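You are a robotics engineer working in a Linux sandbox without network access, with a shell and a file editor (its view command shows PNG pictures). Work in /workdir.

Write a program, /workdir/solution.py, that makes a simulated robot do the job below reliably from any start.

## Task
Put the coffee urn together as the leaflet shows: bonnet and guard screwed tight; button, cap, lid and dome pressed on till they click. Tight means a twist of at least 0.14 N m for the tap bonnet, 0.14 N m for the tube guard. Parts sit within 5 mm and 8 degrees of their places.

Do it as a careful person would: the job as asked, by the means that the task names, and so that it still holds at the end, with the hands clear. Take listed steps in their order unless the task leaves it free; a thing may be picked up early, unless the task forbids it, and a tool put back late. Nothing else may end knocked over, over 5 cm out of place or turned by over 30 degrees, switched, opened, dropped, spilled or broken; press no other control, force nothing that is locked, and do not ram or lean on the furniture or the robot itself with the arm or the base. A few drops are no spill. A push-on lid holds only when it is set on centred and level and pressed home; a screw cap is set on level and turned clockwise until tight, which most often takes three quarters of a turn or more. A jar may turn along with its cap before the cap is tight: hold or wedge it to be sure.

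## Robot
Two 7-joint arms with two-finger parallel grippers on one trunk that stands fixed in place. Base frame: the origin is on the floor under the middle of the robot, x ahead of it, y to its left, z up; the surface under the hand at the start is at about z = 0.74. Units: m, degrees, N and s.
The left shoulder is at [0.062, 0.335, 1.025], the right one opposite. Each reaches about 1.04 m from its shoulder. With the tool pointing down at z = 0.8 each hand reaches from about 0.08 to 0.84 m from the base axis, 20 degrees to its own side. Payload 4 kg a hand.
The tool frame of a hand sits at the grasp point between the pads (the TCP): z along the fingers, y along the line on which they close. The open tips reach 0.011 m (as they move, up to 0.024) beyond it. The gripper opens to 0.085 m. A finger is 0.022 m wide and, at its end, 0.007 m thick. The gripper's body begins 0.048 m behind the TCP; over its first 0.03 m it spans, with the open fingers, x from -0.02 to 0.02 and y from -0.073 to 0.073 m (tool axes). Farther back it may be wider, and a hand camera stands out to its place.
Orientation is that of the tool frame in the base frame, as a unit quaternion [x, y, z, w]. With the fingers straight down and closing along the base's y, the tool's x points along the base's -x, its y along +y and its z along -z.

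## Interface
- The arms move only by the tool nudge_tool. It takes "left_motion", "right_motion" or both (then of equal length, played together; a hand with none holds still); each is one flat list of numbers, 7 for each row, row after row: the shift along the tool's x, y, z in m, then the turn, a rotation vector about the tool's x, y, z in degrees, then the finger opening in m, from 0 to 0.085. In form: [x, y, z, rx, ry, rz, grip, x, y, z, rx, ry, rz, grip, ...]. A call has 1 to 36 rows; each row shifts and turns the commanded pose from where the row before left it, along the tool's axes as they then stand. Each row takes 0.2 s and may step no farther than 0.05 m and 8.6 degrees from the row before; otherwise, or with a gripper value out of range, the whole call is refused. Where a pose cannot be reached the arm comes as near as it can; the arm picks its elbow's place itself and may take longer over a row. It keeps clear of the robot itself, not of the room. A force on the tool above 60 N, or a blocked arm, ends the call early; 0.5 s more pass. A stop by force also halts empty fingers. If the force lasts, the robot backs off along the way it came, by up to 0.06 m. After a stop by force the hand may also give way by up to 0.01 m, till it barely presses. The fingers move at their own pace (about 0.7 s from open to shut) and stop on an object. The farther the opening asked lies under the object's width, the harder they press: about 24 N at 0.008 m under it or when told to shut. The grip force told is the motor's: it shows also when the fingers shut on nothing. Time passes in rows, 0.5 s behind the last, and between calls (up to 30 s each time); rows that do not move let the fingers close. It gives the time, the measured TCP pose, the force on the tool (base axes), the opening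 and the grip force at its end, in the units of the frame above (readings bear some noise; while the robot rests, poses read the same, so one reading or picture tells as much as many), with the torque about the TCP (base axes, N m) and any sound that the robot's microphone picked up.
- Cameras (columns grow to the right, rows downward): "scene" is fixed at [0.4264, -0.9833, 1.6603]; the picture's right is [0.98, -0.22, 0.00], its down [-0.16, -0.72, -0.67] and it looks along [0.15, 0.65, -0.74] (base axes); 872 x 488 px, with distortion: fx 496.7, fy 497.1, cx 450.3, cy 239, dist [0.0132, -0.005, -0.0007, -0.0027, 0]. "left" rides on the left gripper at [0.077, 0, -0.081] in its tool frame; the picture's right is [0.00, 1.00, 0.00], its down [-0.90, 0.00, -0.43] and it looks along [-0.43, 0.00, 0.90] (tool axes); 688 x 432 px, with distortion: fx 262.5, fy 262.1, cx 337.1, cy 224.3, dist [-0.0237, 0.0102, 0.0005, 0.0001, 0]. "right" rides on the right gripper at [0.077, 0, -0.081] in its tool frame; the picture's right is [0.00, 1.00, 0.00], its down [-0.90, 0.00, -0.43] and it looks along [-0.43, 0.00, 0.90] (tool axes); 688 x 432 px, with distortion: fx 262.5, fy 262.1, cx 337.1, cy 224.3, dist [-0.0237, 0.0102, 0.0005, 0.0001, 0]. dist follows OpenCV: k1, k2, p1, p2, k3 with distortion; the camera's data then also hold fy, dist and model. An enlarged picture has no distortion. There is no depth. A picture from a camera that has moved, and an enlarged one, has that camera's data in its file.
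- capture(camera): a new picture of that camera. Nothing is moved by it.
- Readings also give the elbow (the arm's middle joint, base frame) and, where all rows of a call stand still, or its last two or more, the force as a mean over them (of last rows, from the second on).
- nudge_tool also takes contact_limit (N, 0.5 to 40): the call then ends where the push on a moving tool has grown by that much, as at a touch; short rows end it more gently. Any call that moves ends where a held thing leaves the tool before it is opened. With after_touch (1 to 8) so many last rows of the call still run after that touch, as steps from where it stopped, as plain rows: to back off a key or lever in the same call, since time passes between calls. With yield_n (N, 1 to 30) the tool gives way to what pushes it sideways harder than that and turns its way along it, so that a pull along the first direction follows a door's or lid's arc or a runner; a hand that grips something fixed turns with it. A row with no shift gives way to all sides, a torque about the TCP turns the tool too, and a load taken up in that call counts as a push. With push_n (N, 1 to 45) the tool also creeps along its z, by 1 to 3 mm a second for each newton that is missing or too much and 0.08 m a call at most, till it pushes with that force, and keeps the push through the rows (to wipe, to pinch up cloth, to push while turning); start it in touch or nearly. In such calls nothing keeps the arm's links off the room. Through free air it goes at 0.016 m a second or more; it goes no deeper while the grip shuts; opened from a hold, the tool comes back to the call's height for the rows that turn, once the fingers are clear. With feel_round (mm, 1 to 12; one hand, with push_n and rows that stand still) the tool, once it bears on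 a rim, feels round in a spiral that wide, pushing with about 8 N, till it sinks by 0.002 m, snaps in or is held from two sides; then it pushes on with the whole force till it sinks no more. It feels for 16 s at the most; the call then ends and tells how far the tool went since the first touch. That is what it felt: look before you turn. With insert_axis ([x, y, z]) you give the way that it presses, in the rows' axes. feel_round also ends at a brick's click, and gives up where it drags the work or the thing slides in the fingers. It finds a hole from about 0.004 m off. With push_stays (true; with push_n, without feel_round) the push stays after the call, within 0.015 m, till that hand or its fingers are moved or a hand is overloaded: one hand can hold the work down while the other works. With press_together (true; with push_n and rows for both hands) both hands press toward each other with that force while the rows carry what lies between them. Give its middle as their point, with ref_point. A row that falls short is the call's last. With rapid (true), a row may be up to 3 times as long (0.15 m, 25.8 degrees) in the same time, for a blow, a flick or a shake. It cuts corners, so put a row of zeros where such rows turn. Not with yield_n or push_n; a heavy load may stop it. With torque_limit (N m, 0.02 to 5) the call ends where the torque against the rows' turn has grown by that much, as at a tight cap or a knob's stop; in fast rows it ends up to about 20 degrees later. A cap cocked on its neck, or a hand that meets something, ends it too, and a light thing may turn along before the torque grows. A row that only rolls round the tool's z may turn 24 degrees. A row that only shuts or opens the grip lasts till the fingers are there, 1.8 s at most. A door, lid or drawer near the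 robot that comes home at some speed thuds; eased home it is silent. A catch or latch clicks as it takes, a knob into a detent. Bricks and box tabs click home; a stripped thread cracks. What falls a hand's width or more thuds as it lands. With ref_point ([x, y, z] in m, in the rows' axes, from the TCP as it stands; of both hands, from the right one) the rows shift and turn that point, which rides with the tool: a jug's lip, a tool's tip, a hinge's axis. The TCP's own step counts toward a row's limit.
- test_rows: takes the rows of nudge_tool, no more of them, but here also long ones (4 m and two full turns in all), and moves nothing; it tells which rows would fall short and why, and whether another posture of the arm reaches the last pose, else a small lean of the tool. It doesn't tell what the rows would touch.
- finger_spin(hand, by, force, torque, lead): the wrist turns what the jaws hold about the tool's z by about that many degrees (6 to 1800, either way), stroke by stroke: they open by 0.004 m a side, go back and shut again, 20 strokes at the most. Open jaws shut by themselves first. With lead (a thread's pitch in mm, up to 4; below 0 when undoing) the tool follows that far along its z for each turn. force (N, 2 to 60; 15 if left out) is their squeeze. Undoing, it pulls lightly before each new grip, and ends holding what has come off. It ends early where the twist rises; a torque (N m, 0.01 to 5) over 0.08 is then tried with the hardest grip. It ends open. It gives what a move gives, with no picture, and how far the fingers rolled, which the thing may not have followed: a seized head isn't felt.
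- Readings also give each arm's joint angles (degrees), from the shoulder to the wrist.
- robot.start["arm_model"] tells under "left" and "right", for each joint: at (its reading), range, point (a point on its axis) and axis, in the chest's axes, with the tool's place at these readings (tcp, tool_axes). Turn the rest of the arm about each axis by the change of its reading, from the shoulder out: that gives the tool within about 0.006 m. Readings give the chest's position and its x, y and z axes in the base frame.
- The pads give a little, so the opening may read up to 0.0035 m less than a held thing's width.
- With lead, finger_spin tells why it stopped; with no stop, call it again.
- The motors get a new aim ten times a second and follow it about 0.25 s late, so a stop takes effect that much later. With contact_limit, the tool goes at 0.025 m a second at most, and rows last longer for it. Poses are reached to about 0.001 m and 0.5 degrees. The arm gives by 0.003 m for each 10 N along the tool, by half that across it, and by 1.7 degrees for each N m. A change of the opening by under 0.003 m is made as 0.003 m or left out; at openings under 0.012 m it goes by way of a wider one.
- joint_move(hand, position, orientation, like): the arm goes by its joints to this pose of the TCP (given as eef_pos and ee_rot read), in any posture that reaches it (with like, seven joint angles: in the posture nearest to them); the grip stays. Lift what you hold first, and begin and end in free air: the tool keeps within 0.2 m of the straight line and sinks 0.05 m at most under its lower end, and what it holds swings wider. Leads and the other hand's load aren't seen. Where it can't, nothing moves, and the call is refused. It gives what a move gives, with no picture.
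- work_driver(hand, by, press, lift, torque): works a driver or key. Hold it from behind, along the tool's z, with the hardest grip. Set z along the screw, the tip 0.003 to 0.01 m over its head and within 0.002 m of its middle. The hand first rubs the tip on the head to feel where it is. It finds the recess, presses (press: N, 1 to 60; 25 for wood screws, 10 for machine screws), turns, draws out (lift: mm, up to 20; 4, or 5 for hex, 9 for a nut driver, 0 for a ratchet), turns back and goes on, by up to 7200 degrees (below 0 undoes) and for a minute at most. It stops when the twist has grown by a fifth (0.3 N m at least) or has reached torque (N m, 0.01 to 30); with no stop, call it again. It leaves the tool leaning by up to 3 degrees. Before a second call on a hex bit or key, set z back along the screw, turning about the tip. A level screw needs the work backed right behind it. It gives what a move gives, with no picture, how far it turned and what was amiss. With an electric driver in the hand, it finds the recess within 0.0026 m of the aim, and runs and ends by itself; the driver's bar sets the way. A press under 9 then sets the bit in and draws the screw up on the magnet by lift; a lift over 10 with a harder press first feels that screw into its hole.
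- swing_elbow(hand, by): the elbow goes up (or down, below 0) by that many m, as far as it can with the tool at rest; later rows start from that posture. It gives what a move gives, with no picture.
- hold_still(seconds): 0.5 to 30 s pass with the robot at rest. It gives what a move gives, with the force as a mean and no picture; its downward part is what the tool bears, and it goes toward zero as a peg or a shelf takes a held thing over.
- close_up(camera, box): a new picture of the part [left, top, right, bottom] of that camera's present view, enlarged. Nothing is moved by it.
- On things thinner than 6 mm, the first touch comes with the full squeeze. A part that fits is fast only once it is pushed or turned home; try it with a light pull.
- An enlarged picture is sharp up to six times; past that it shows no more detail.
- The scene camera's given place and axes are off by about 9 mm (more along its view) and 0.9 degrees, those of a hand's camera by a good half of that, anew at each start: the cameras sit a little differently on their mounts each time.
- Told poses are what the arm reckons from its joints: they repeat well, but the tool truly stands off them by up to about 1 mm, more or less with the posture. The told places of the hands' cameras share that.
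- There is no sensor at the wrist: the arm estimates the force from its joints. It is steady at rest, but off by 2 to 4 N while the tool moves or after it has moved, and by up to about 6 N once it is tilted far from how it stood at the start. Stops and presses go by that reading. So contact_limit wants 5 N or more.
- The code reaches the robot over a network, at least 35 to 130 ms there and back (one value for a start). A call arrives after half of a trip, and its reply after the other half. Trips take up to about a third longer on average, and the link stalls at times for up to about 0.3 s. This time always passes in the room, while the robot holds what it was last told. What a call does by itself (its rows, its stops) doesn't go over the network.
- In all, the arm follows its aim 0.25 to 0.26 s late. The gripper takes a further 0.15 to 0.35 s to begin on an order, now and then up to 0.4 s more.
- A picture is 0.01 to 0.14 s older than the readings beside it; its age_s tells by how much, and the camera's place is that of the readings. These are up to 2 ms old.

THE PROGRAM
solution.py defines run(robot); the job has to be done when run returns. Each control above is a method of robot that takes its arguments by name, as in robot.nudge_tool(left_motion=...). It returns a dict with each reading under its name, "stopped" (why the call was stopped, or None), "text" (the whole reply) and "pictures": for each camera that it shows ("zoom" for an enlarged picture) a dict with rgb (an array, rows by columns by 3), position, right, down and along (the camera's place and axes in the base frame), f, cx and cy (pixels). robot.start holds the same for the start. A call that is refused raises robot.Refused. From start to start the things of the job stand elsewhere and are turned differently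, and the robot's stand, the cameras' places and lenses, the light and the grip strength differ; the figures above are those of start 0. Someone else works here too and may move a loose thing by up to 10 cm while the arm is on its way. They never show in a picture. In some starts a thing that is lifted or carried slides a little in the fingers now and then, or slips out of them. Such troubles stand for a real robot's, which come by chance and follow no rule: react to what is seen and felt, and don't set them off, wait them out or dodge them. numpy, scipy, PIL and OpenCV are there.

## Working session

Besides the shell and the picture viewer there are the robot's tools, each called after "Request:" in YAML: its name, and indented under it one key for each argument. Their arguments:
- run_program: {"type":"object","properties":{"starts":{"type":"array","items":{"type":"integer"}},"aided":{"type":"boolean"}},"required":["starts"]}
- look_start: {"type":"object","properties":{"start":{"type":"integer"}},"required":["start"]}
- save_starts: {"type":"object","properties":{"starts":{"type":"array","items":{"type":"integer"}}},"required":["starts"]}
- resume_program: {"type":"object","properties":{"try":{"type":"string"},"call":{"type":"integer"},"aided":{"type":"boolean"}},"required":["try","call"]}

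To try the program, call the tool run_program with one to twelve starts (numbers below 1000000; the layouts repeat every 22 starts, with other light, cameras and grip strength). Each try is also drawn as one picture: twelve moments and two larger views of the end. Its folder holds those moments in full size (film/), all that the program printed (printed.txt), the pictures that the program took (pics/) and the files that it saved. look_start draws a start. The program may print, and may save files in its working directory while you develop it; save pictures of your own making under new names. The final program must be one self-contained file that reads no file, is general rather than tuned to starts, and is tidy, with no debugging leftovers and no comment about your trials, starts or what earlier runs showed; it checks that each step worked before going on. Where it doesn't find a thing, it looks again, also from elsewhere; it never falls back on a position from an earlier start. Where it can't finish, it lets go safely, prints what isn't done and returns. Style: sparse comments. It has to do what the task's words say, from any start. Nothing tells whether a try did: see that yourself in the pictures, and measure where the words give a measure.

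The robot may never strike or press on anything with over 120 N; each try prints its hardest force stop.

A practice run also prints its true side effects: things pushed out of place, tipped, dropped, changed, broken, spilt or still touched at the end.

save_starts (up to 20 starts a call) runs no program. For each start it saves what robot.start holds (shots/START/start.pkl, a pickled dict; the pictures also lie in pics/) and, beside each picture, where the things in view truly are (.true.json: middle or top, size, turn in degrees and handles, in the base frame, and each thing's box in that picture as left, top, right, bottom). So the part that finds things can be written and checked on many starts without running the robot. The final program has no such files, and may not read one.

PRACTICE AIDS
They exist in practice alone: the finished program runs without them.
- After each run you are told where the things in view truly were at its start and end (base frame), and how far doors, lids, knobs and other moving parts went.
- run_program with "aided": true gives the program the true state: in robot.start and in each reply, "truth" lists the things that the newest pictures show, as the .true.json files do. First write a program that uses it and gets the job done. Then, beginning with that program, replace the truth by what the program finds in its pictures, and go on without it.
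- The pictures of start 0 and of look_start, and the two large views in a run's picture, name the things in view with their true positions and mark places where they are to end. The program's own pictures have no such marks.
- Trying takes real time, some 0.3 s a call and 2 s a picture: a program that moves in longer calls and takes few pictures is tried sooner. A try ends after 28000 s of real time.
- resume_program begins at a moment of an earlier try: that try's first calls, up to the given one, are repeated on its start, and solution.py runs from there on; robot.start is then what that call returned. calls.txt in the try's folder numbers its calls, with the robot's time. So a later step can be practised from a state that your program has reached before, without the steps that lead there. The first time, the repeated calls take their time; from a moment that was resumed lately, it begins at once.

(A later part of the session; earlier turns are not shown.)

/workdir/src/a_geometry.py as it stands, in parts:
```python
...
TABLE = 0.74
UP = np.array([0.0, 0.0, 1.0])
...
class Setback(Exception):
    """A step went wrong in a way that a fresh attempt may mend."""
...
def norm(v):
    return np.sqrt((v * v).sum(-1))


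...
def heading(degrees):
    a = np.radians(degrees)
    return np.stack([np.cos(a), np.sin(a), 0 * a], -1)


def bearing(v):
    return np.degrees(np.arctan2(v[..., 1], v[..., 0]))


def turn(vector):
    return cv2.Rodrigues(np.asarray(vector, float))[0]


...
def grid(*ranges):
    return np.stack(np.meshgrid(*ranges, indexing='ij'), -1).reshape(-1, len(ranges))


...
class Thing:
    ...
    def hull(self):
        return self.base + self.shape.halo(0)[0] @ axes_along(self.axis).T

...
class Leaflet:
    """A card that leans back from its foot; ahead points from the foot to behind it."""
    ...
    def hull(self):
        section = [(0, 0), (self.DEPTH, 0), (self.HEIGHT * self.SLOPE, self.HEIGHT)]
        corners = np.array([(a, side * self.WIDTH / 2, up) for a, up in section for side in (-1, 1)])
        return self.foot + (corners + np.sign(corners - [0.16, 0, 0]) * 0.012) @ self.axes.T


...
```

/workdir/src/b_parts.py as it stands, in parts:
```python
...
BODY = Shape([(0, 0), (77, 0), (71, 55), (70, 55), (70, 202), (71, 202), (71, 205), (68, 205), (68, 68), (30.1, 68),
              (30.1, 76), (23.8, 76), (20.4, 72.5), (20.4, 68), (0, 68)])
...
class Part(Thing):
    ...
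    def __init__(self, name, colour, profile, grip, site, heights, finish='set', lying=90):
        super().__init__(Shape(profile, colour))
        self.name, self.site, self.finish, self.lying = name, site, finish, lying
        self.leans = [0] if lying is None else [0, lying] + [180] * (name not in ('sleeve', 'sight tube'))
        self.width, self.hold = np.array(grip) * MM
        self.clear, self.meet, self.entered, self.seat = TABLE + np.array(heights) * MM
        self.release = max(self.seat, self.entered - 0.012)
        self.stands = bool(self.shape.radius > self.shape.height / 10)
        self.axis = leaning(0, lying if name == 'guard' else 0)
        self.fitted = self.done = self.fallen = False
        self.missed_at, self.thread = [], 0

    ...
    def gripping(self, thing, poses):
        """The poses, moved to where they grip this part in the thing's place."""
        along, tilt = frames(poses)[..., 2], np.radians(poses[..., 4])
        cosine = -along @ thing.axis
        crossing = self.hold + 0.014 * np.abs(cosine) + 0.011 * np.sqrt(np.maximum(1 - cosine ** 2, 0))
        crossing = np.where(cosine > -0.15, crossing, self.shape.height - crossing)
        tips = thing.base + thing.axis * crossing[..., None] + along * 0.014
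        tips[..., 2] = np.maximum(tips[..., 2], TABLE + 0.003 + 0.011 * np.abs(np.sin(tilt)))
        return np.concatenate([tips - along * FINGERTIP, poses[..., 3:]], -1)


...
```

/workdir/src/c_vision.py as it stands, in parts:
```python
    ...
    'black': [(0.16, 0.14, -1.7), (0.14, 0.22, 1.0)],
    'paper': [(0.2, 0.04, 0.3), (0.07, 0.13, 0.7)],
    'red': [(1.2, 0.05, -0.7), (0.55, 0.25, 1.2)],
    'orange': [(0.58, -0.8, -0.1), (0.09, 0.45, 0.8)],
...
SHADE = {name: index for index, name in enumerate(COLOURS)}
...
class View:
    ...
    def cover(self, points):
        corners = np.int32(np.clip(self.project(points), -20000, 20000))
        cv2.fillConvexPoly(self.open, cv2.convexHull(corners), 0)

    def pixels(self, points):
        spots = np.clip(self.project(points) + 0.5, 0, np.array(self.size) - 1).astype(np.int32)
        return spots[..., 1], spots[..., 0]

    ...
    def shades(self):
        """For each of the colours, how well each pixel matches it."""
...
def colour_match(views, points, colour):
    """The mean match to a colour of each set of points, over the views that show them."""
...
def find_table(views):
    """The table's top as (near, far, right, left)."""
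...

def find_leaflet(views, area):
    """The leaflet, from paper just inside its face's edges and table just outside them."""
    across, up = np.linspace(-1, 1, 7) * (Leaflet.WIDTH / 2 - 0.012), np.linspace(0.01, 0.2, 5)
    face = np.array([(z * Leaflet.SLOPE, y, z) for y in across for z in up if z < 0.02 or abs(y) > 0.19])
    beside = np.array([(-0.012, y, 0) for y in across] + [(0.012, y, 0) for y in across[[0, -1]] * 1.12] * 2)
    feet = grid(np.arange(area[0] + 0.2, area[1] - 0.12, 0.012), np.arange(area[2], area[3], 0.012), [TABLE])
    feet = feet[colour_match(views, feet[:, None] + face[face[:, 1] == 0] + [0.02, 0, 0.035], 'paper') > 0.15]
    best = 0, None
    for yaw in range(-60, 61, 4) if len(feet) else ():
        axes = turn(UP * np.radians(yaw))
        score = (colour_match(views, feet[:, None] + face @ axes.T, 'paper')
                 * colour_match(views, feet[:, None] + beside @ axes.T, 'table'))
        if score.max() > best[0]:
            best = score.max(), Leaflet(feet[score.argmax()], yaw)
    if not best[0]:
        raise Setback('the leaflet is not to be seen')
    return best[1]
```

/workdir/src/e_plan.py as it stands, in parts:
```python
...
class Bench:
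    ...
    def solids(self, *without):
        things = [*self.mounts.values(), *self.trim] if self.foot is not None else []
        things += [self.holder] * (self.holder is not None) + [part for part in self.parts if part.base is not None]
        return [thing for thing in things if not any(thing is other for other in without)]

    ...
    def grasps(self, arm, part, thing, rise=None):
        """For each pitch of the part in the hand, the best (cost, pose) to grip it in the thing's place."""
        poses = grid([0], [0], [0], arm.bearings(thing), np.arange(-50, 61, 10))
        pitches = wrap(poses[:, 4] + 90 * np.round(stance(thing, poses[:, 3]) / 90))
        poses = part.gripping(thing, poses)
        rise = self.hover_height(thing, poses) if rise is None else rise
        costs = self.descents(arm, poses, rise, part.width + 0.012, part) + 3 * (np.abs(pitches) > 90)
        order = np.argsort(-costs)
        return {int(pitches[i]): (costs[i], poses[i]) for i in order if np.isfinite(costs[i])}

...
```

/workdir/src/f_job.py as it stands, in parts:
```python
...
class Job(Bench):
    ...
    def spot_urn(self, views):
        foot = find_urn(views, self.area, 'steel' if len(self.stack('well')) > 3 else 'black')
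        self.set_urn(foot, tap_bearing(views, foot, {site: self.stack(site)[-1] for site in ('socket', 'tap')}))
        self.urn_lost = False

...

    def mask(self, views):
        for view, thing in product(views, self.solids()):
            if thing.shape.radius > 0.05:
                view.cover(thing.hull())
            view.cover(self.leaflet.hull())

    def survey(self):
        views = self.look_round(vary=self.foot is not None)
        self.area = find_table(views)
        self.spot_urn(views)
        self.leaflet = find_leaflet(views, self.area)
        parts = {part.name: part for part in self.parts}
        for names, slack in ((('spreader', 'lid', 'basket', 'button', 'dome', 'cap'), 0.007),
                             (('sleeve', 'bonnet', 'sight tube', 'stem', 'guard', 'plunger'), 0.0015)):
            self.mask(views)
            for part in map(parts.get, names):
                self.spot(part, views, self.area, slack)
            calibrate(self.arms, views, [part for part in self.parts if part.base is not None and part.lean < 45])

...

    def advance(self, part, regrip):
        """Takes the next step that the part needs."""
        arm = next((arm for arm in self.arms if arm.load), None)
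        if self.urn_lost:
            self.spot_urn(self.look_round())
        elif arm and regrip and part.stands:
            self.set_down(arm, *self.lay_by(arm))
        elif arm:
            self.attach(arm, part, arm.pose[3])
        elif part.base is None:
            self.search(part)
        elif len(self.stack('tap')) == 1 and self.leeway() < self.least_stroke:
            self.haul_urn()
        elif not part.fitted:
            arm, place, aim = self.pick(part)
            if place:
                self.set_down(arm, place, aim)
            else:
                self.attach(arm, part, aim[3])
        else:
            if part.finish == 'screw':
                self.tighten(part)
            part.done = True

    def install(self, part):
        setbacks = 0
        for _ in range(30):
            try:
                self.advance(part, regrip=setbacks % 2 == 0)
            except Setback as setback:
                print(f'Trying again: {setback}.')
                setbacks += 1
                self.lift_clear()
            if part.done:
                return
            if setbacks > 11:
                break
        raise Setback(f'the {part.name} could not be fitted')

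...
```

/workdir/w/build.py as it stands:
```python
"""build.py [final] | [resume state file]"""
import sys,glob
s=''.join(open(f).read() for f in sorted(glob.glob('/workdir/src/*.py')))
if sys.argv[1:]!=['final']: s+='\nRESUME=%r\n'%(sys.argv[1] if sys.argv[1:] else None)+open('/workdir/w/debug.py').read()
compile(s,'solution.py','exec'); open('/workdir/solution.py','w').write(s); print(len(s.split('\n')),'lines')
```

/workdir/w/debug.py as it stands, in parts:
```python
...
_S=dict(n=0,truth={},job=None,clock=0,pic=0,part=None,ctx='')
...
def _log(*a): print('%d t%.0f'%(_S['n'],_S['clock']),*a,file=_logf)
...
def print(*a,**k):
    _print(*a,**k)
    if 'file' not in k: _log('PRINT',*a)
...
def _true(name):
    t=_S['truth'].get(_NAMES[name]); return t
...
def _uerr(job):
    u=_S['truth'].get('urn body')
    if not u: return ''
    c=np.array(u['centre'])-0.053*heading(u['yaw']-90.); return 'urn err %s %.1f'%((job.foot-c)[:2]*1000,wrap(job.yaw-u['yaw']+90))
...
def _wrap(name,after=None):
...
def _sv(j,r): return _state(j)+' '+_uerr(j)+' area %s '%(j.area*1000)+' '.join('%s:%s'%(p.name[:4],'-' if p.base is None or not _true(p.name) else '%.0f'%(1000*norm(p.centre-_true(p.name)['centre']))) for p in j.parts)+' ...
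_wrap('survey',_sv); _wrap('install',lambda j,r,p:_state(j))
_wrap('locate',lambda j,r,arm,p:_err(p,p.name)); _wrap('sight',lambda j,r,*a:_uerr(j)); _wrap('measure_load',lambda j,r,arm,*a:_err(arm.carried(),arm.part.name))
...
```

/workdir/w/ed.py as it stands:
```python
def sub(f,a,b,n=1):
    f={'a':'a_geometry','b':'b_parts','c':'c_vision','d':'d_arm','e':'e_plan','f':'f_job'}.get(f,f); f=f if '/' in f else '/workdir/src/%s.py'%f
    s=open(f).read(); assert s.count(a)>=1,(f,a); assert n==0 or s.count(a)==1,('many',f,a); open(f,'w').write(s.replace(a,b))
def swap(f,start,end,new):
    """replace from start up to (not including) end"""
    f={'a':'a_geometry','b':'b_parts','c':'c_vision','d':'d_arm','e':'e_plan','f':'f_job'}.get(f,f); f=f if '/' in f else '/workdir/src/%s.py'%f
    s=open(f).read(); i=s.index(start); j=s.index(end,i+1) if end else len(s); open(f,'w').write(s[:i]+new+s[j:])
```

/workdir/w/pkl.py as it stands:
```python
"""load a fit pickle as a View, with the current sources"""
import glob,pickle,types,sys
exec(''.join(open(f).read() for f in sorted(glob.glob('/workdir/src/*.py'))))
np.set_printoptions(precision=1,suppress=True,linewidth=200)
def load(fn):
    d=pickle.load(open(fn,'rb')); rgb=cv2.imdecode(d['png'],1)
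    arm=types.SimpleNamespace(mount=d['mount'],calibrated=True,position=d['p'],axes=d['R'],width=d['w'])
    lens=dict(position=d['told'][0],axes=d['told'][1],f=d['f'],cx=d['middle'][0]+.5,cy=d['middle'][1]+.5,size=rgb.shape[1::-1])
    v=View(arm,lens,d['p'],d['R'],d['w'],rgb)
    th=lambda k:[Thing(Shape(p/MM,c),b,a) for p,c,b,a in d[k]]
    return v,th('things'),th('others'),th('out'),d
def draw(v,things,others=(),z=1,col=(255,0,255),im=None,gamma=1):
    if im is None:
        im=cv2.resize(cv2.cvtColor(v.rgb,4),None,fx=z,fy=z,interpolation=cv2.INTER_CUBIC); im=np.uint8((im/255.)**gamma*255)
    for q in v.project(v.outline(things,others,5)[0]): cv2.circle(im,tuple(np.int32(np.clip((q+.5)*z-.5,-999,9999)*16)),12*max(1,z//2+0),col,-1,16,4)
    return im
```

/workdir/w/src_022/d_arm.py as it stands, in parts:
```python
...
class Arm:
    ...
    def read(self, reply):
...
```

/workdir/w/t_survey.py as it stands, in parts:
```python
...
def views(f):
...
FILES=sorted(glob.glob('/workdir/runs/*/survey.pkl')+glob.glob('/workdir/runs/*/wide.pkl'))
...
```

```bash
cd /workdir; cat w/t_ov.py w/t_survey.py
```

```text
import sys
args=sys.argv[1:]; sys.argv=sys.argv[:1]
exec(open('/workdir/w/t_survey.py').read().split("if __name__")[0])
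f='/workdir/runs/%s/wide.pkl'%args[0]
arms,V,T=views(f); j=job(arms,V); j.survey()
if args[1]=='urn': things=[*j.mounts.values(),*j.trim]; tc=np.array(T['urn body']['centre'])
else: p=[p for p in j.parts if p.name==args[1]][0]; things=[p]; tc=np.array(T[NAMES[p.name]]['centre'])
ims=[]
for v in V:
    c=v.project(tc)
    if 0<c[0]<688 and 0<c[1]<432:
        o=v.open.copy(); v.open[:]=1; im=draw(v,things); im[o==0]=im[o==0]*0.8
        ims.append(cv2.getRectSubPix(im,(340,340),tuple(map(float,c))))
ims+=[ims[0]*0]*(-len(ims)%4)
cv2.imwrite('/workdir/w/%s'%args[2],np.vstack([np.hstack(ims[i:i+4]) for i in range(0,len(ims),4)]))
"""offline survey on saved wide views"""
exec(open('/workdir/w/pkl.py').read())
exec([l for l in open('/workdir/w/fake.py') if l.startswith('NAMES')][0])
import time
class A:
    def __init__(s): s.mount=np.zeros(6); s.calibrated=False
def views(f):
    arms={'left':A(),'right':A()}; V=[]
    if f.endswith('survey.pkl'):
        T={}
        for d in pickle.load(open(f,'rb')):
            T.update({t['name']:t for t in d['truth']}); p=d['pic']
            K=np.array([[p['f'],0,p['cx']],[0,p['fy'],p['cy']],[0,0,1]]); K2=K.copy();K2[1,1]=p['f']
            rgb=cv2.undistort(p['rgb'],K,np.array(p['dist'],float),None,K2)
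            lens=dict(position=np.array(p['position']),axes=Rotation.from_matrix(np.array([p['right'],p['down'],p['along']]).T).as_matrix(),f=p['f'],cx=p['cx'],cy=p['cy'],size=(688,432))
            V.append(View(arms[d['side']],lens,d['p'],d['R'],d['w'],rgb))
    else:
        W,T,_=pickle.load(open(f,'rb'))
        for d in [d for d in W if d['ctx']=='survey'][:10]:
            rgb=cv2.imdecode(d['png'],1); lens=dict(position=d['told'][0],axes=d['told'][1],f=d['f'],cx=d['middle'][0]+.5,cy=d['middle'][1]+.5,size=rgb.shape[1::-1])
            V.append(View(arms[d['side']],lens,d['p'],d['R'],d['w'],rgb))
    return list(arms.values()),V,T
def job(arms,V):
    j=Job.__new__(Job); j.arms,j.parts=arms,parts_list(); j.foot=j.yaw=j.leaflet=j.holder=None; j.mounts,j.trim={n:Thing(s,UP*TABLE) for n,s in MOUNTS.items()},[]
    j.look_round=lambda vary=0:V
    return j
FILES=sorted(glob.glob('/workdir/runs/*/survey.pkl')+glob.glob('/workdir/runs/*/wide.pkl'))
if __name__=='__main__':
  for f in [f for f in FILES if any(a in f for a in sys.argv[1:])]:
    arms,V,T=views(f)
    if not T: continue
    j=job(arms,V); G={}; _scan=scan
    def scan(*a,**k):
        g=_scan(*a,**k); G[id(a[1].shape)]=g; return g
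    t0=time.time()
    try: j.survey()
    except Setback as e: print(f,e); continue
    finally: scan=_scan
    u=T['urn body']; c=np.array(u['centre'])-0.053*heading(u['yaw']-90.); s=''
    for p in j.parts:
        tc=np.array(T[NAMES[p.name]]['centre']); g=G[id(p.shape)]
        good=max([x[0] for x in g if norm(x[1].centre-tc)<0.03]+[0]); bad=max([x[0] for x in g if norm(x[1].centre-tc)>=0.03]+[0]); e=999 if p.base is None else norm(p.centre-tc)*1000
        if good<0.13 or good<2*bad or e>4: s+=' %s %.0f/%.0f e%.0f|'%(p.name[:5],100*good,100*bad,e)
    print(f.split('/')[3],'urn %.0f %.0f'%(norm((j.foot-c)[:2])*1000,wrap(j.yaw-u['yaw']+90)),s,'t%.0f'%(time.time()-t0))
```

```bash
cd /workdir; cat > w/t_wide.py <<'E'
import sys
args=sys.argv[1:]; sys.argv=sys.argv[:1]
exec(open('/workdir/w/t_survey.py').read().split("if __name__")[0])
arms,V,T=views('/workdir/runs/%s/wide.pkl'%args[0])
ims=[]
for i in map(int,args[2:]):
    v=V[i]; ims.append(np.hstack([cv2.cvtColor(v.rgb,4),cv2.cvtColor(np.uint8(np.float32(v.shades[SHADE[args[1]]])*255),8)]))
cv2.imwrite('/workdir/w/m1.png',np.vstack(ims))
E
python3 w/t_wide.py 024_start36 steel 1 6 7
```

```text
(no output)
```

View /workdir/w/m1.png

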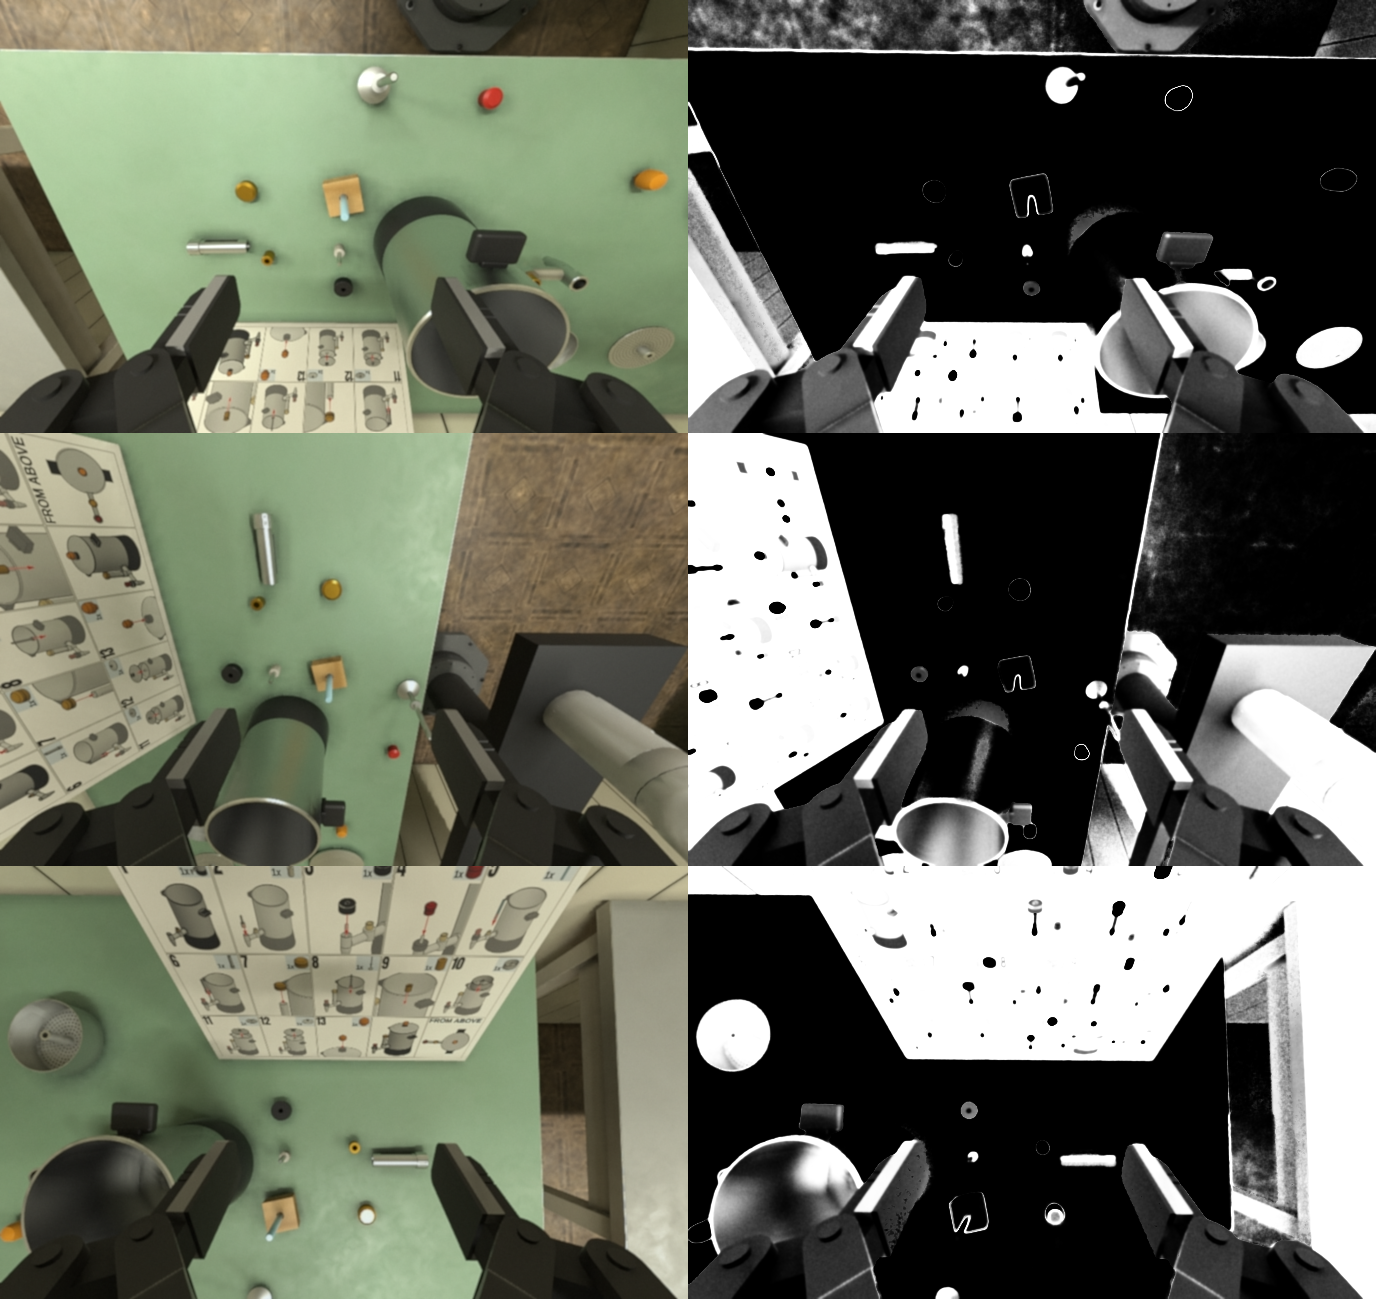

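```bash
cd /workdir; python3 - <<'E'
import pickle,glob,numpy as np
for f in sorted(glob.glob('runs/02[234]_*/wide.pkl')):
    r=f.rsplit('/',1)[0]
    st=sorted(glob.glob(r+'/state_*.pkl'),key=lambda s:int(s.split('_')[-1][:-4]))
    if not st: continue
    d=pickle.load(open(st[0],'rb')); W,T,_=pickle.load(open(f,'rb'))
    if not T: continue
    l=T['leaflet']
    print(r,np.round(d['leaflet'][0][:2],3),round(float(d['leaflet'][1])),l['centre'],l['yaw'],l['size'],np.round(d['area'],2))
E
python3 w/t_wide.py 024_start36 paper 2 7
```

```text
runs/022_start10 [ 0.842 -0.325] 4 [0.942, -0.309, 0.873] -85.0 [0.42, 0.193, 0.265] [ 0.39  1.1  -0.75  0.64]
runs/022_start13 [ 0.763 -0.576] 4 [0.852, -0.555, 0.873] -90.0 [0.42, 0.193, 0.265] [ 0.4   1.1  -0.84  0.54]
runs/022_start15 [ 0.833 -0.367] -4 [0.927, -0.38, 0.873] -93.0 [0.42, 0.193, 0.265] [ 0.35  1.05 -0.84  0.54]
runs/022_start16 [ 0.866 -0.282] -4 [0.959, -0.292, 0.873] -93.0 [0.42, 0.193, 0.265] [ 0.39  1.1  -0.69  0.69]
runs/022_start17 [ 0.806 -0.568] 8 [0.899, -0.556, 0.873] -83.0 [0.42, 0.193, 0.265] [ 0.39  1.11 -0.88  0.49]
runs/022_start18 [ 0.871 -0.427] 4 [0.974, -0.418, 0.873] -87.0 [0.42, 0.193, 0.265] [ 0.4   1.1  -0.84  0.54]
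runs/022_start19 [ 0.909 -0.485] -8 [1.013, -0.501, 0.873] -98.0 [0.42, 0.193, 0.265] [ 0.45  1.14 -0.85  0.53]
runs/022_start9 [ 0.804 -0.349] -4 [0.893, -0.368, 0.873] -96.0 [0.42, 0.193, 0.265] [ 0.34  1.06 -0.75  0.64]
runs/023_start13 [ 0.763 -0.576] 4 [0.852, -0.555, 0.873] -90.0 [0.42, 0.193, 0.265] [ 0.4   1.1  -0.84  0.54]
runs/023_start16 [ 0.866 -0.282] -4 [0.959, -0.292, 0.873] -93.0 [0.42, 0.193, 0.265] [ 0.39  1.1  -0.69  0.69]
runs/023_start17 [ 0.806 -0.568] 8 [0.899, -0.556, 0.873] -83.0 [0.42, 0.193, 0.265] [ 0.39  1.1  -0.88  0.49]
runs/023_start18 [ 0.871 -0.427] 4 [0.974, -0.418, 0.873] -87.0 [0.42, 0.193, 0.265] [ 0.4   1.1  -0.84  0.54]
runs/023_start22 [ 0.806 -0.578] 4 [0.9, -0.577, 0.873] -88.0 [0.42, 0.193, 0.265] [ 0.39  1.1  -0.89  0.49]
runs/023_start23 [ 0.873 -0.428] 4 [0.973, -0.429, 0.873] -86.0 [0.42, 0.193, 0.265] [ 0.45  1.14 -0.74  0.64]
runs/023_start24 [ 0.713 -0.442] -4 [0.814, -0.453, 0.873] -91.0 [0.42, 0.193, 0.265] [ 0.35  1.04 -0.73  0.63]
runs/023_start26 [ 0.792 -0.351] 0 [0.892, -0.342, 0.873] -88.0 [0.42, 0.193, 0.265] [ 0.34  1.05 -0.74  0.64]
runs/024_start25 [ 0.792 -0.559] 4 [0.884, -0.556, 0.873] -86.0 [0.42, 0.193, 0.265] [ 0.34  1.05 -0.9   0.49]
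runs/024_start27 [ 0.816 -0.354] -4 [0.908, -0.366, 0.873] -93.0 [0.42, 0.193, 0.265] [ 0.34  1.06 -0.75  0.64]
runs/024_start28 [ 0.828 -0.535] 4 [0.919, -0.526, 0.873] -88.0 [0.42, 0.193, 0.265] [ 0.34  1.05 -0.9   0.49]
runs/024_start29 [ 0.818 -0.622] 8 [0.903, -0.518, 0.873] -87.0 [0.42, 0.193, 0.265] [ 0.39  1.11 -0.85  0.54]
runs/024_start30 [ 0.842 -0.433] 0 [0.93, -0.43, 0.873] -93.0 [0.42, 0.193, 0.265] [ 0.39  1.1  -0.75  0.63]
runs/024_start33 [ 0.758 -0.609] 8 [0.847, -0.6, 0.873] -82.0 [0.42, 0.193, 0.265] [ 0.39  1.1  -0.89  0.48]
runs/024_start34 [ 0.77  -0.476] 4 [0.863, -0.468, 0.873] -91.0 [0.42, 0.193, 0.265] [ 0.39  1.1  -0.8   0.59]
runs/024_start36 [ 0.924 -0.821] 56 [0.861, -0.509, 0.873] -90.0 [0.42, 0.193, 0.265] [ 0.34  1.05 -0.85  0.53]
```

View /workdir/w/m1.png

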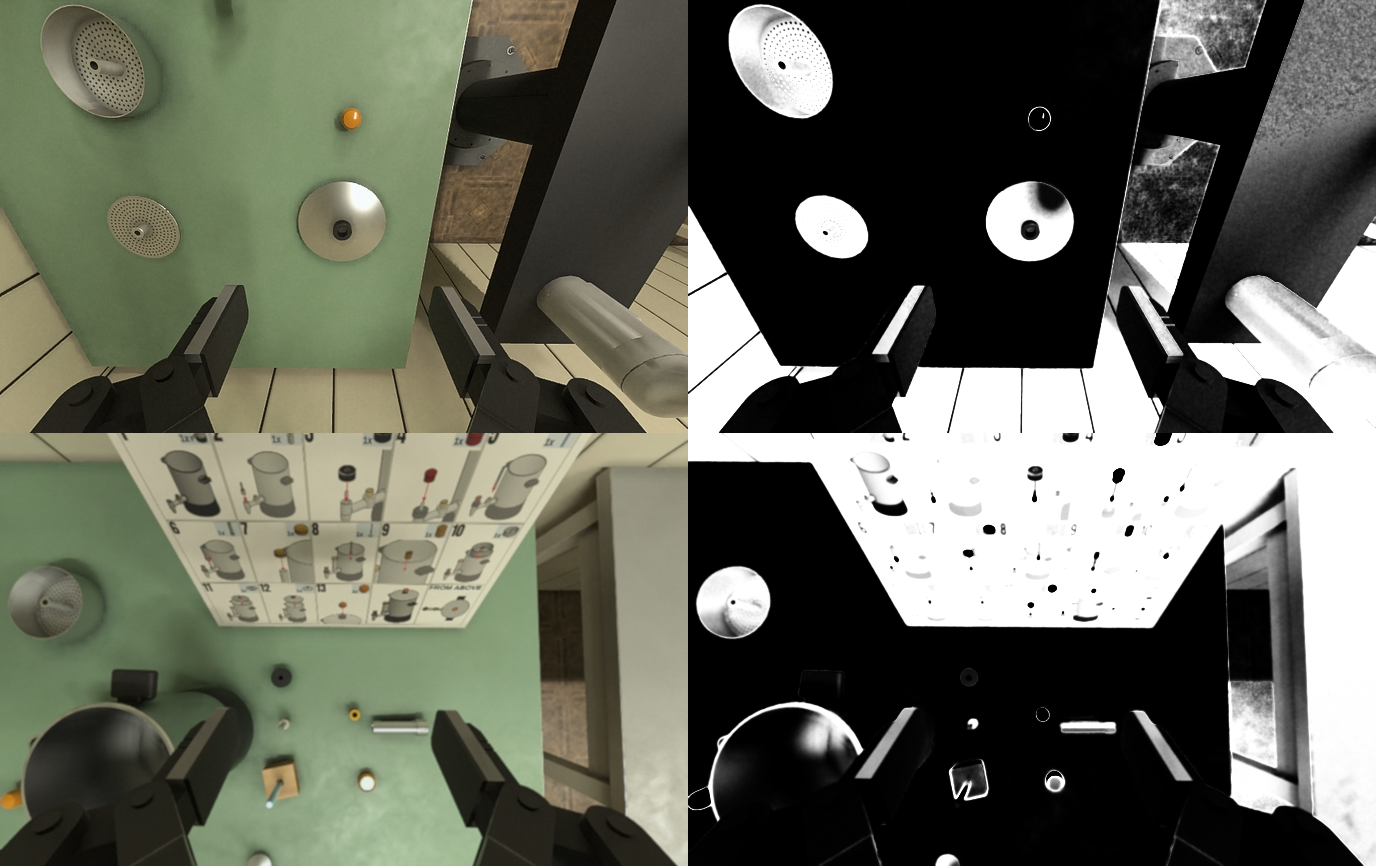

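```bash
cd /workdir; cat > w/t_leaf.py <<'E'
import sys
args=sys.argv[1:]; sys.argv=sys.argv[:1]
exec(open('/workdir/w/t_survey.py').read().split("if __name__")[0])
ims=[]
for a in args:
    arms,V,T=views('/workdir/runs/%s/wide.pkl'%a)
    xs,ys=np.arange(0.3,1.2,0.003),np.arange(-1.0,0.0,0.003)
    cells=np.c_[grid(xs,ys),np.full(len(xs)*len(ys),TABLE)]
    mean=colour_match(V,cells[:,None],'table')
    mx=np.max([v.shades[0][v.pixels(cells)]*v.open[v.pixels(cells)] for v in V],0)
    cnt=np.sum([v.open[v.pixels(cells)] for v in V],0)/6
    im=np.hstack([np.uint8(np.clip(np.float32(m),0,1).reshape(len(xs),-1)[::-1,::-1]*255) for m in (mean,mx,cnt)])
    im=cv2.cvtColor(im,8)
    l=T['leaflet']; yaw=l['yaw']+90; foot=np.array(l['centre'])-heading(yaw)*0.0965
    for s in(-1,1):
        p=foot+heading(yaw+90)*0.21*s
        for k in range(3): cv2.circle(im,(int(len(ys)-1-(p[1]-ys[0])/0.003)+k*len(ys),int(len(xs)-1-(p[0]-xs[0])/0.003)),2,(0,0,255),-1)
    ims.append(im)
cv2.imwrite('/workdir/w/m1.png',np.vstack(ims))
E
python3 w/t_leaf.py 024_start36 024_start29 024_start33 023_start24
```

```text
(no output)
```

View /workdir/w/m1.png

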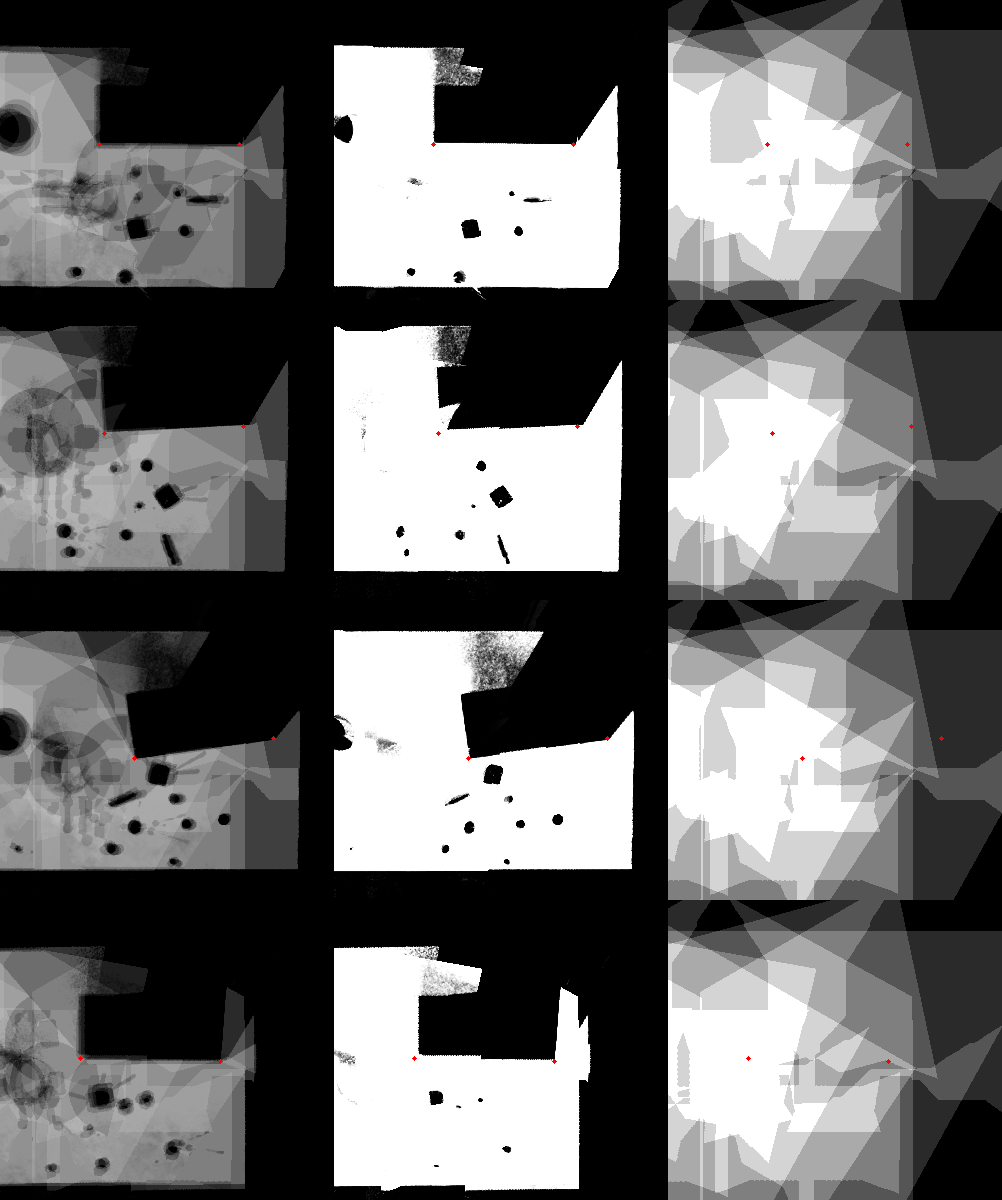

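```bash
cd /workdir; cp -r src w/src_024; python3 - <<'E'
exec(open('/workdir/w/ed.py').read())
s=open('src/c_vision.py').read()
i=s.index('def find_leaflet')
s=s[:i]+'''def find_leaflet(views, area):
    """The leaflet, from the notch that its foot makes in what the views show of the table."""
    xs, ys, reach = np.arange(*area[:2], 0.004), np.arange(*area[2:], 0.004), np.arange(-62, 63) * 0.004
    cells, best = grid(xs, ys, [TABLE]), (0.5, None)
    bare = np.max([(view.shades[SHADE['table']] * view.open)[view.pixels(cells)] for view in views], 0)
    for yaw in range(-40, 41, 2):
        ahead, side, _ = (grid(reach, reach, [0]) @ turn(UP * np.radians(yaw))).T
        outside = np.maximum(0.004 - ahead, np.abs(side) - Leaflet.WIDTH / 2)
        kernel = (np.sign(outside) * (np.abs(outside) < 0.02) * (ahead < 0.03)).reshape(len(reach), -1)
        score = cv2.filter2D(np.float32(bare).reshape(len(xs), -1), -1, kernel / (kernel > 0).sum(),
                             borderType=cv2.BORDER_CONSTANT).ravel() * (cells[:, 0] < area[1] - 0.15)
        if score.max() > best[0]:
            best = score.max(), Leaflet(cells[score.argmax()], yaw)
    if best[1] is None:
        raise Setback('the leaflet is not to be seen')
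    return best[1]
'''
s=s.replace("    'paper': [(0.2, 0.04, 0.3), (0.07, 0.13, 0.7)],\n","")
open('src/c_vision.py','w').write(s)
sub('b',"""        crossing = self.hold + 0.014 * np.abs(cosine) + 0.011 * np.sqrt(np.maximum(1 - cosine ** 2, 0))
""","""        hold = min(self.hold, 0.07) if self.lies else self.hold
        crossing = hold + 0.014 * np.abs(cosine) + 0.011 * np.sqrt(np.maximum(1 - cosine ** 2, 0))
""")
E
python3 w/build.py; cat > w/t_leaf2.py <<'E'
import sys
args=sys.argv[1:]; sys.argv=sys.argv[:1]
exec(open('/workdir/w/t_survey.py').read().split("if __name__")[0])
for f in [f for f in FILES if any(a in f for a in args)]:
    arms,V,T=views(f)
    if not T or 'leaflet' not in T or len(V)<8: continue
    area=find_table(V); t0=time.time(); L=find_leaflet(V,area)
    l=T['leaflet']; yaw=l['yaw']+90; foot=np.array(l['centre'])-heading(yaw)*0.0965
    print(f.split('/')[3],np.round((L.foot-foot)[:2]*1000),round(bearing(L.axes[:,0])-yaw),'%.1fs'%(time.time()-t0),end=' | ')
E
python3 w/t_leaf2.py runs/02 runs/01
```

```text
1718 lines
011_start0 [ -2. -14.] -2 0.2s | 011_start1 [ 2. -5.] -2 0.2s | 011_start13 [ 3. -8.] 0 0.2s | 011_start14 [ 4. -0.] 0 0.2s | 011_start17 [  3. -13.] 1 0.2s | 011_start19 [-1. -1.] -2 0.2s | 011_start5 [  8. -11.] 1 0.2s | 011_start9 [ 3. -3.] 0 0.2s | 021_start10 [4. 0.] -1 0.2s | 021_start11 [-5. -4.] 0 0.2s | 021_start12 [-1. -7.] 1 0.2s | 021_start14 [ 5. -0.] 0 0.2s | 021_start15 [-6. -0.] -1 0.2s | 021_start6 [  9. -20.] -2 0.2s | 021_start8 [ 0. -3.] -1 0.2s | 021_start9 [3. 1.] 0 0.2s | 022_start10 [4. 0.] -1 0.2s | 022_start13 [ 4. -9.] 0 0.2s | 022_start15 [-6. -0.] -1 0.2s | 022_start16 [-1.  5.] 1 0.2s | 022_start17 [  3. -12.] 1 0.2s | 022_start18 [ 1. 12.] -3 0.2s | 022_start19 [-4. -5.] -2 0.2s | 022_start9 [3. 1.]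 0 0.2s | 023_start13 [ 4. -9.] 0 0.2s | 023_start16 [-1.  5.] 1 0.2s | 023_start17 [  3. -12.] 1 0.2s | 023_start18 [ 1. 12.] -3 0.2s | 023_start22 [  2. -14.] 0 0.2s | 023_start23 [ 4. -4.] 0 0.2s | 023_start24 [  3. -11.] -1 0.2s | 023_start26 [ 0. -2.] -2 0.2s | 024_start25 [ 0. -4.] 0 0.2s | 024_start27 [8. 3.] -1 0.2s | 024_start28 [  9. -10.] 0 0.2s | 024_start29 [  7. -27.] -1 0.2s | 024_start30 [ 4. -4.] -1 0.2s | 024_start33 [ -1. -12.] 0 0.2s | 024_start34 [ 11. -14.] 1 0.2s | 024_start36 [-0. -8.] 0 0.2s | 
```

```bash
cd /workdir; cat > w/t_leaf3.py <<'E'
import sys
args=sys.argv[1:]; sys.argv=sys.argv[:1]
exec(open('/workdir/w/t_survey.py').read().split("if __name__")[0])
def fl(views, area, band=0.02, depth=0.03, mode='max',dx=0.004):
    xs, ys, reach = np.arange(*area[:2], 0.004), np.arange(*area[2:], 0.004), np.arange(-62, 63) * 0.004
    cells, best = grid(xs, ys, [TABLE]), (0.2, None)
    A=np.array([(view.shades[SHADE['table']] * view.open)[view.pixels(cells)] for view in views],np.float32)
    bare = A.max(0) if mode=='max' else A.sum(0)/(np.sum([view.open[view.pixels(cells)] for view in views],0)+0.3)
    for yaw in range(-20, 21, 2):
        ahead, side, _ = (grid(reach, reach, [0]) @ turn(UP * np.radians(yaw))).T
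        outside = np.maximum(dx - ahead, np.abs(side) - Leaflet.WIDTH / 2)
        kernel = (np.sign(outside) * (np.abs(outside) < band) * (ahead < depth)).reshape(len(reach), -1)
        score = cv2.filter2D(np.float32(bare).reshape(len(xs), -1), -1, kernel / (kernel > 0).sum(),
                             borderType=cv2.BORDER_CONSTANT).ravel() * (cells[:, 0] < area[1] - 0.15)
        if score.max() > best[0]:
            best = score.max(), Leaflet(cells[score.argmax()], yaw)
    return best
R={}
for f in [f for f in FILES if any(a in f for a in args)]:
    arms,V,T=views(f)
    if not T or 'leaflet' not in T or len(V)<8: continue
    area=find_table(V)
    l=T['leaflet']; yaw=l['yaw']+90; foot=np.array(l['centre'])-heading(yaw)*0.0965
    u=T['urn body']; c=np.array(u['centre'])-0.053*heading(u['yaw']-90.); c[2]=TABLE
    for m in (0,1):
        if m:
            for v in V: v.cover(Thing(BODY,c).hull())
        for k in [(0.02,0.03,'max'),(0.012,0.015,'max'),(0.012,0.015,'mean',0),(0.02,0.03,'mean',0)]:
            s,L=fl(V,area,*k); R.setdefault((m,)+k,[]).append([*(L.foot-foot)[:2]*1000,bearing(L.axes[:,0])-yaw,s])
for k,v in R.items():
    v=np.array(v); print(k,'mean',v.mean(0).round(1),'sd',v.std(0).round(1),'min',v.min(0).round(2),'max',v.max(0).round(1))
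E
python3 w/t_leaf3.py runs/021 runs/023 runs/024 runs/011
```

```text
(0, 0.02, 0.03, 'max') mean [ 2.7 -6.2 -0.4  0.9] sd [4.  7.5 1.1 0. ] min [ -5.6 -26.9  -3.    0.8] max [11.5 12.1  1.   1. ]
(0, 0.012, 0.015, 'max') mean [ 2.8 -6.8 -0.4  0.9] sd [4.1 7.6 1.  0.1] min [ -5.6 -26.9  -3.    0.8] max [11.5  4.9  1.   1. ]
(0, 0.012, 0.015, 'mean', 0) mean [ 0.4 -6.7  0.1  0.6] sd [4.2 8.9 0.7 0.1] min [ -6.6 -28.   -2.    0.4] max [11.5  7.7  1.   0.8]
(0, 0.02, 0.03, 'mean', 0) mean [ 0.6 -6.3  0.1  0.7] sd [4.  9.4 0.8 0.1] min [ -6.6 -35.   -2.    0.5] max [11.5  7.7  1.   0.8]
(1, 0.02, 0.03, 'max') mean [ 2.7 -4.9 -0.4  0.9] sd [4. 7. 1. 0.] min [ -5.6 -19.6  -3.    0.9] max [11.5  7.9  1.   1. ]
(1, 0.012, 0.015, 'max') mean [ 2.8 -5.3 -0.3  0.9] sd [4.1 7.1 1.  0. ] min [ -5.6 -26.9  -3.    0.8] max [11.5  7.9  1.   1. ]
(1, 0.012, 0.015, 'mean', 0) mean [ 0.2 -3.7  0.1  0.7] sd [4.2 8.1 0.7 0.1] min [ -6.6 -28.   -2.    0.5] max [11.5 15.7  1.   0.8]
(1, 0.02, 0.03, 'mean', 0) mean [ 0.4 -2.9  0.1  0.7] sd [3.7 8.9 0.8 0.1] min [ -6.6 -35.   -2.    0.6] max [ 9.4 15.7  1.   0.8]
```

```bash
cd /workdir; python3 - <<'E'
s=open('w/t_leaf3.py').read()
s=s.replace("dx=0.004):","dx=0.004,blur=0):").replace("    for yaw in range(-20","    if blur: bare=cv2.GaussianBlur(bare.reshape(len(xs),-1),(0,0),blur)\n    for yaw in range(-20")
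s=s.replace("[(0.02,0.03,'max'),(0.012,0.015,'max'),(0.012,0.015,'mean',0),(0.02,0.03,'mean',0)]","[(0.02,0.03,'max',0.004,2),(0.02,0.06,'max',0.004,0),(0.02,0.1,'max',0.004,2),(0.04,0.06,'max',0.004,2)]")
s=s.replace("*(L.foot-foot)[:2]*1000","*(L.foot-foot)[:2]*1000")
s+="\nprint([ (f,) for f in []])\n"
open('w/t_leaf3.py','w').write(s)
E
python3 w/t_leaf3.py runs/021 runs/023 runs/024 runs/011
```

```text
(0, 0.02, 0.03, 'max', 0.004, 2) mean [ 2.7 -6.5 -0.4  0.7] sd [4.  7.7 1.1 0. ] min [ -5.6 -26.9  -3.    0.6] max [11.5  8.1  1.   0.7]
(0, 0.02, 0.06, 'max', 0.004, 0) mean [ 2.7 -4.4 -0.4  0.9] sd [4.2 8.5 1.1 0. ] min [ -5.6 -35.   -3.    0.8] max [11.5 12.1  1.   0.9]
(0, 0.02, 0.1, 'max', 0.004, 2) mean [ 2.6 -4.4 -0.6  0.6] sd [3.8 9.  1.1 0. ] min [ -5.4 -39.   -3.    0.6] max [11.5  8.1  1.   0.7]
(0, 0.04, 0.06, 'max', 0.004, 2) mean [ 2.4 -7.3 -0.7  0.8] sd [3.8 8.7 1.3 0. ] min [ -5.4 -35.   -3.    0.8] max [11.5  8.1  3.   0.9]
(1, 0.02, 0.03, 'max', 0.004, 2) mean [ 2.6 -3.7 -0.5  0.7] sd [3.9 6.2 1.1 0. ] min [ -5.6 -15.6  -3.    0.7] max [11.5 11.7  1.   0.7]
(1, 0.02, 0.06, 'max', 0.004, 0) mean [ 2.7 -2.9 -0.4  0.9] sd [4.2 6.  1.1 0. ] min [ -5.6 -19.6  -3.    0.8] max [11.5  8.1  1.   0.9]
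(1, 0.02, 0.1, 'max', 0.004, 2) mean [ 2.3 -3.  -0.4  0.6] sd [3.9 6.2 1.1 0. ] min [ -5.6 -19.6  -3.    0.6] max [11.5  8.1  1.   0.7]
(1, 0.04, 0.06, 'max', 0.004, 2) mean [ 2.2 -5.4 -0.6  0.8] sd [3.9 6.3 1.4 0. ] min [ -5.6 -19.6  -3.    0.8] max [11.5  8.1  3.   0.9]
[]
```

```bash
cd /workdir; python3 - <<'E'
exec(open('/workdir/w/ed.py').read())
sub('c',"(ahead < 0.03)","(ahead < 0.06)")
sub('a',"np.sign(corners - [0.16, 0, 0]) * 0.012)","np.sign(corners - [0.16, 0, 0]) * [0.012, 0.025, 0.012])")
swap('f',"    def mask(self, views):","    def survey(self):","""    def mask(self, views):
        large = [thing for thing in self.solids() if thing.shape.radius > 0.05]
        for view, thing in product(views, filter(None, [*large, self.leaflet])):
            view.cover(thing.hull())

""")
sub('f',"""        self.area = find_table(views)
        self.spot_urn(views)
""","""        self.area, self.leaflet = find_table(views), None
        self.spot_urn(views)
        self.mask(views)
""")
sub('b',"self.missed_at, self.thread = [], 0","self.missed_at, self.thread, self.setbacks = [], 0, 0")
sub('e',"""        order = np.argsort(-costs)
""","""        costs += self.random.uniform(0, 0.4 * max(part.setbacks - 1, 0), len(costs))  # vary what keeps failing
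        order = np.argsort(-costs)
""")
sub('f',"""        setbacks = 0
        for _ in range(30):
            try:
                self.advance(part, regrip=setbacks % 2 == 0)
""","""        for _ in range(30):
            try:
                self.advance(part)
""")
sub('f',"                setbacks += 1\n","                part.setbacks += 1\n")
sub('f',"            if setbacks > 11:","            if part.setbacks > 11:")
sub('f',"def advance(self, part, regrip):","def advance(self, part):")
sub('f',"elif arm and regrip and part.stands:","elif arm and part.stands and part.setbacks % 2 == 0:")
E
grep -n "def mask" -A 22 src/f_job.py; python3 w/build.py; (python3 w/t_survey.py 024_start36 & python3 w/t_survey.py 024_start29 & python3 w/t_survey.py 024_start33 & python3 w/t_survey.py 024_start34 & python3 w/t_survey.py 021_start6 & wait); nproc
```

```text
74:    def mask(self, views):
75-        large = [thing for thing in self.solids() if thing.shape.radius > 0.05]
76-        for view, thing in product(views, filter(None, [*large, self.leaflet])):
77-            view.cover(thing.hull())
78-
79-    def survey(self):
80-        views = self.look_round(vary=self.foot is not None)
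81-        self.area, self.leaflet = find_table(views), None
82-        self.spot_urn(views)
83-        self.mask(views)
84-        self.leaflet = find_leaflet(views, self.area)
85-        parts = {part.name: part for part in self.parts}
86-        for names, slack in ((('spreader', 'lid', 'basket', 'button', 'dome', 'cap'), 0.007),
87-                             (('sleeve', 'bonnet', 'sight tube', 'stem', 'guard', 'plunger'), 0.0015)):
88-            self.mask(views)
89-            for part in map(parts.get, names):
90-                self.spot(part, views, self.area, slack)
91-            calibrate(self.arms, views, [part for part in self.parts if part.base is not None and part.lean < 45])
92-
93-    def look_near(self, place):
94-        arm, target = min(self.arms, key=lambda arm: norm(place - arm.shoulder)), np.r_[place[:2], TABLE]
95-        views, azimuth = [], bearing(place - arm.shoulder)
96-        for twist in (-70, 0, 70):
1718 lines
021_start6 urn 3 2  sleev 16/9 e2| lid 28/17 e1| t69
024_start36 urn 3 0  plung 12/4 e0| guard 26/3 e5| t69
024_start34 urn 6 -2  sleev 21/12 e1| t77
024_start29 urn 9 0  t78
024_start33 urn 2 1  sleev 12/8 e1| t78
2
```

```bash
cd /workdir; python3 - <<'E'
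s=open('w/debug.py').read()
s=s.replace("_wrap('survey',_sv);","""_G={}; _scan=scan
def scan(*a,**k):
    g=_scan(*a,**k); _G[a[1].name]=g; return g
def _margins(j):
    s=''
    for p in j.parts:
        t=_true(p.name)
        if not t or p.name not in _G: continue
        tc=np.array(t['centre']); g=_G[p.name]
        good=max([x[0] for x in g if norm(x[1].centre-tc)<0.03]+[0]); bad,b=max([(x[0],x[1].centre) for x in g if norm(x[1].centre-tc)>=0.03]+[(0,tc)],key=lambda x:x[0]); e=999 if p.base is None else norm(p.centre-tc)*1000
        n=min(_S['truth'].values(),key=lambda t:norm((np.array(t['centre'])-b)[:2]))
        if good<0.1 or good<2*bad or e>6: s+=' %s %.0f/%.0f(%s %.0f) e%.0f|'%(p.name[:5],100*good,100*bad,n['name'].split()[-1],1000*norm((np.array(n['centre'])-b)[:2]),e)
    l=_S['truth'].get('leaflet')
    if l: s+=' leaf %s'%np.round((j.leaflet.centre-l['centre'])[:2]*1000)
    return s
def _sv2(j,r): _log('MARGIN',_uerr(j),_margins(j)); return _sv(j,r)
_wrap('survey',_sv2);""")
open('w/debug.py','w').write(s)
s=open('w/t_survey.py').read()
s=s.replace("s+=' %s %.0f/%.0f e%.0f|'%(p.name[:5],100*good,100*bad,e)","b=max([x for x in g if norm(x[1].centre-tc)>=0.03]+[(0,p)],key=lambda x:x[0])[1].centre; n=min(T.values(),key=lambda t:norm((np.array(t['centre'])-b)[:2])); s+=' %s %.0f/%.0f(%s %.0f) e%.0f|'%(p.name[:5],100*good,100*bad,n['name'],1000*norm((np.array(n['centre'])-b)[:2]),e)")
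open('w/t_survey.py','w').write(s)
E
python3 w/build.py; (python3 w/t_survey.py 024_start33 024_start34 & python3 w/t_survey.py 021_start6 024_start36 & wait)
```

```text
1734 lines
021_start6 urn 3 2  sleev 16/9(guard cap 2) e2| lid 28/17(coffee basket 13) e1| t28
024_start36 urn 3 0  plung 12/4(pump stem 19) e0| guard 26/3(urn lid 285) e5| t27
024_start33 urn 2 1  sleev 12/8(guard cap 4) e1| t33
024_start34 urn 6 -2  sleev 21/12(guard cap 4) e1| t28
```

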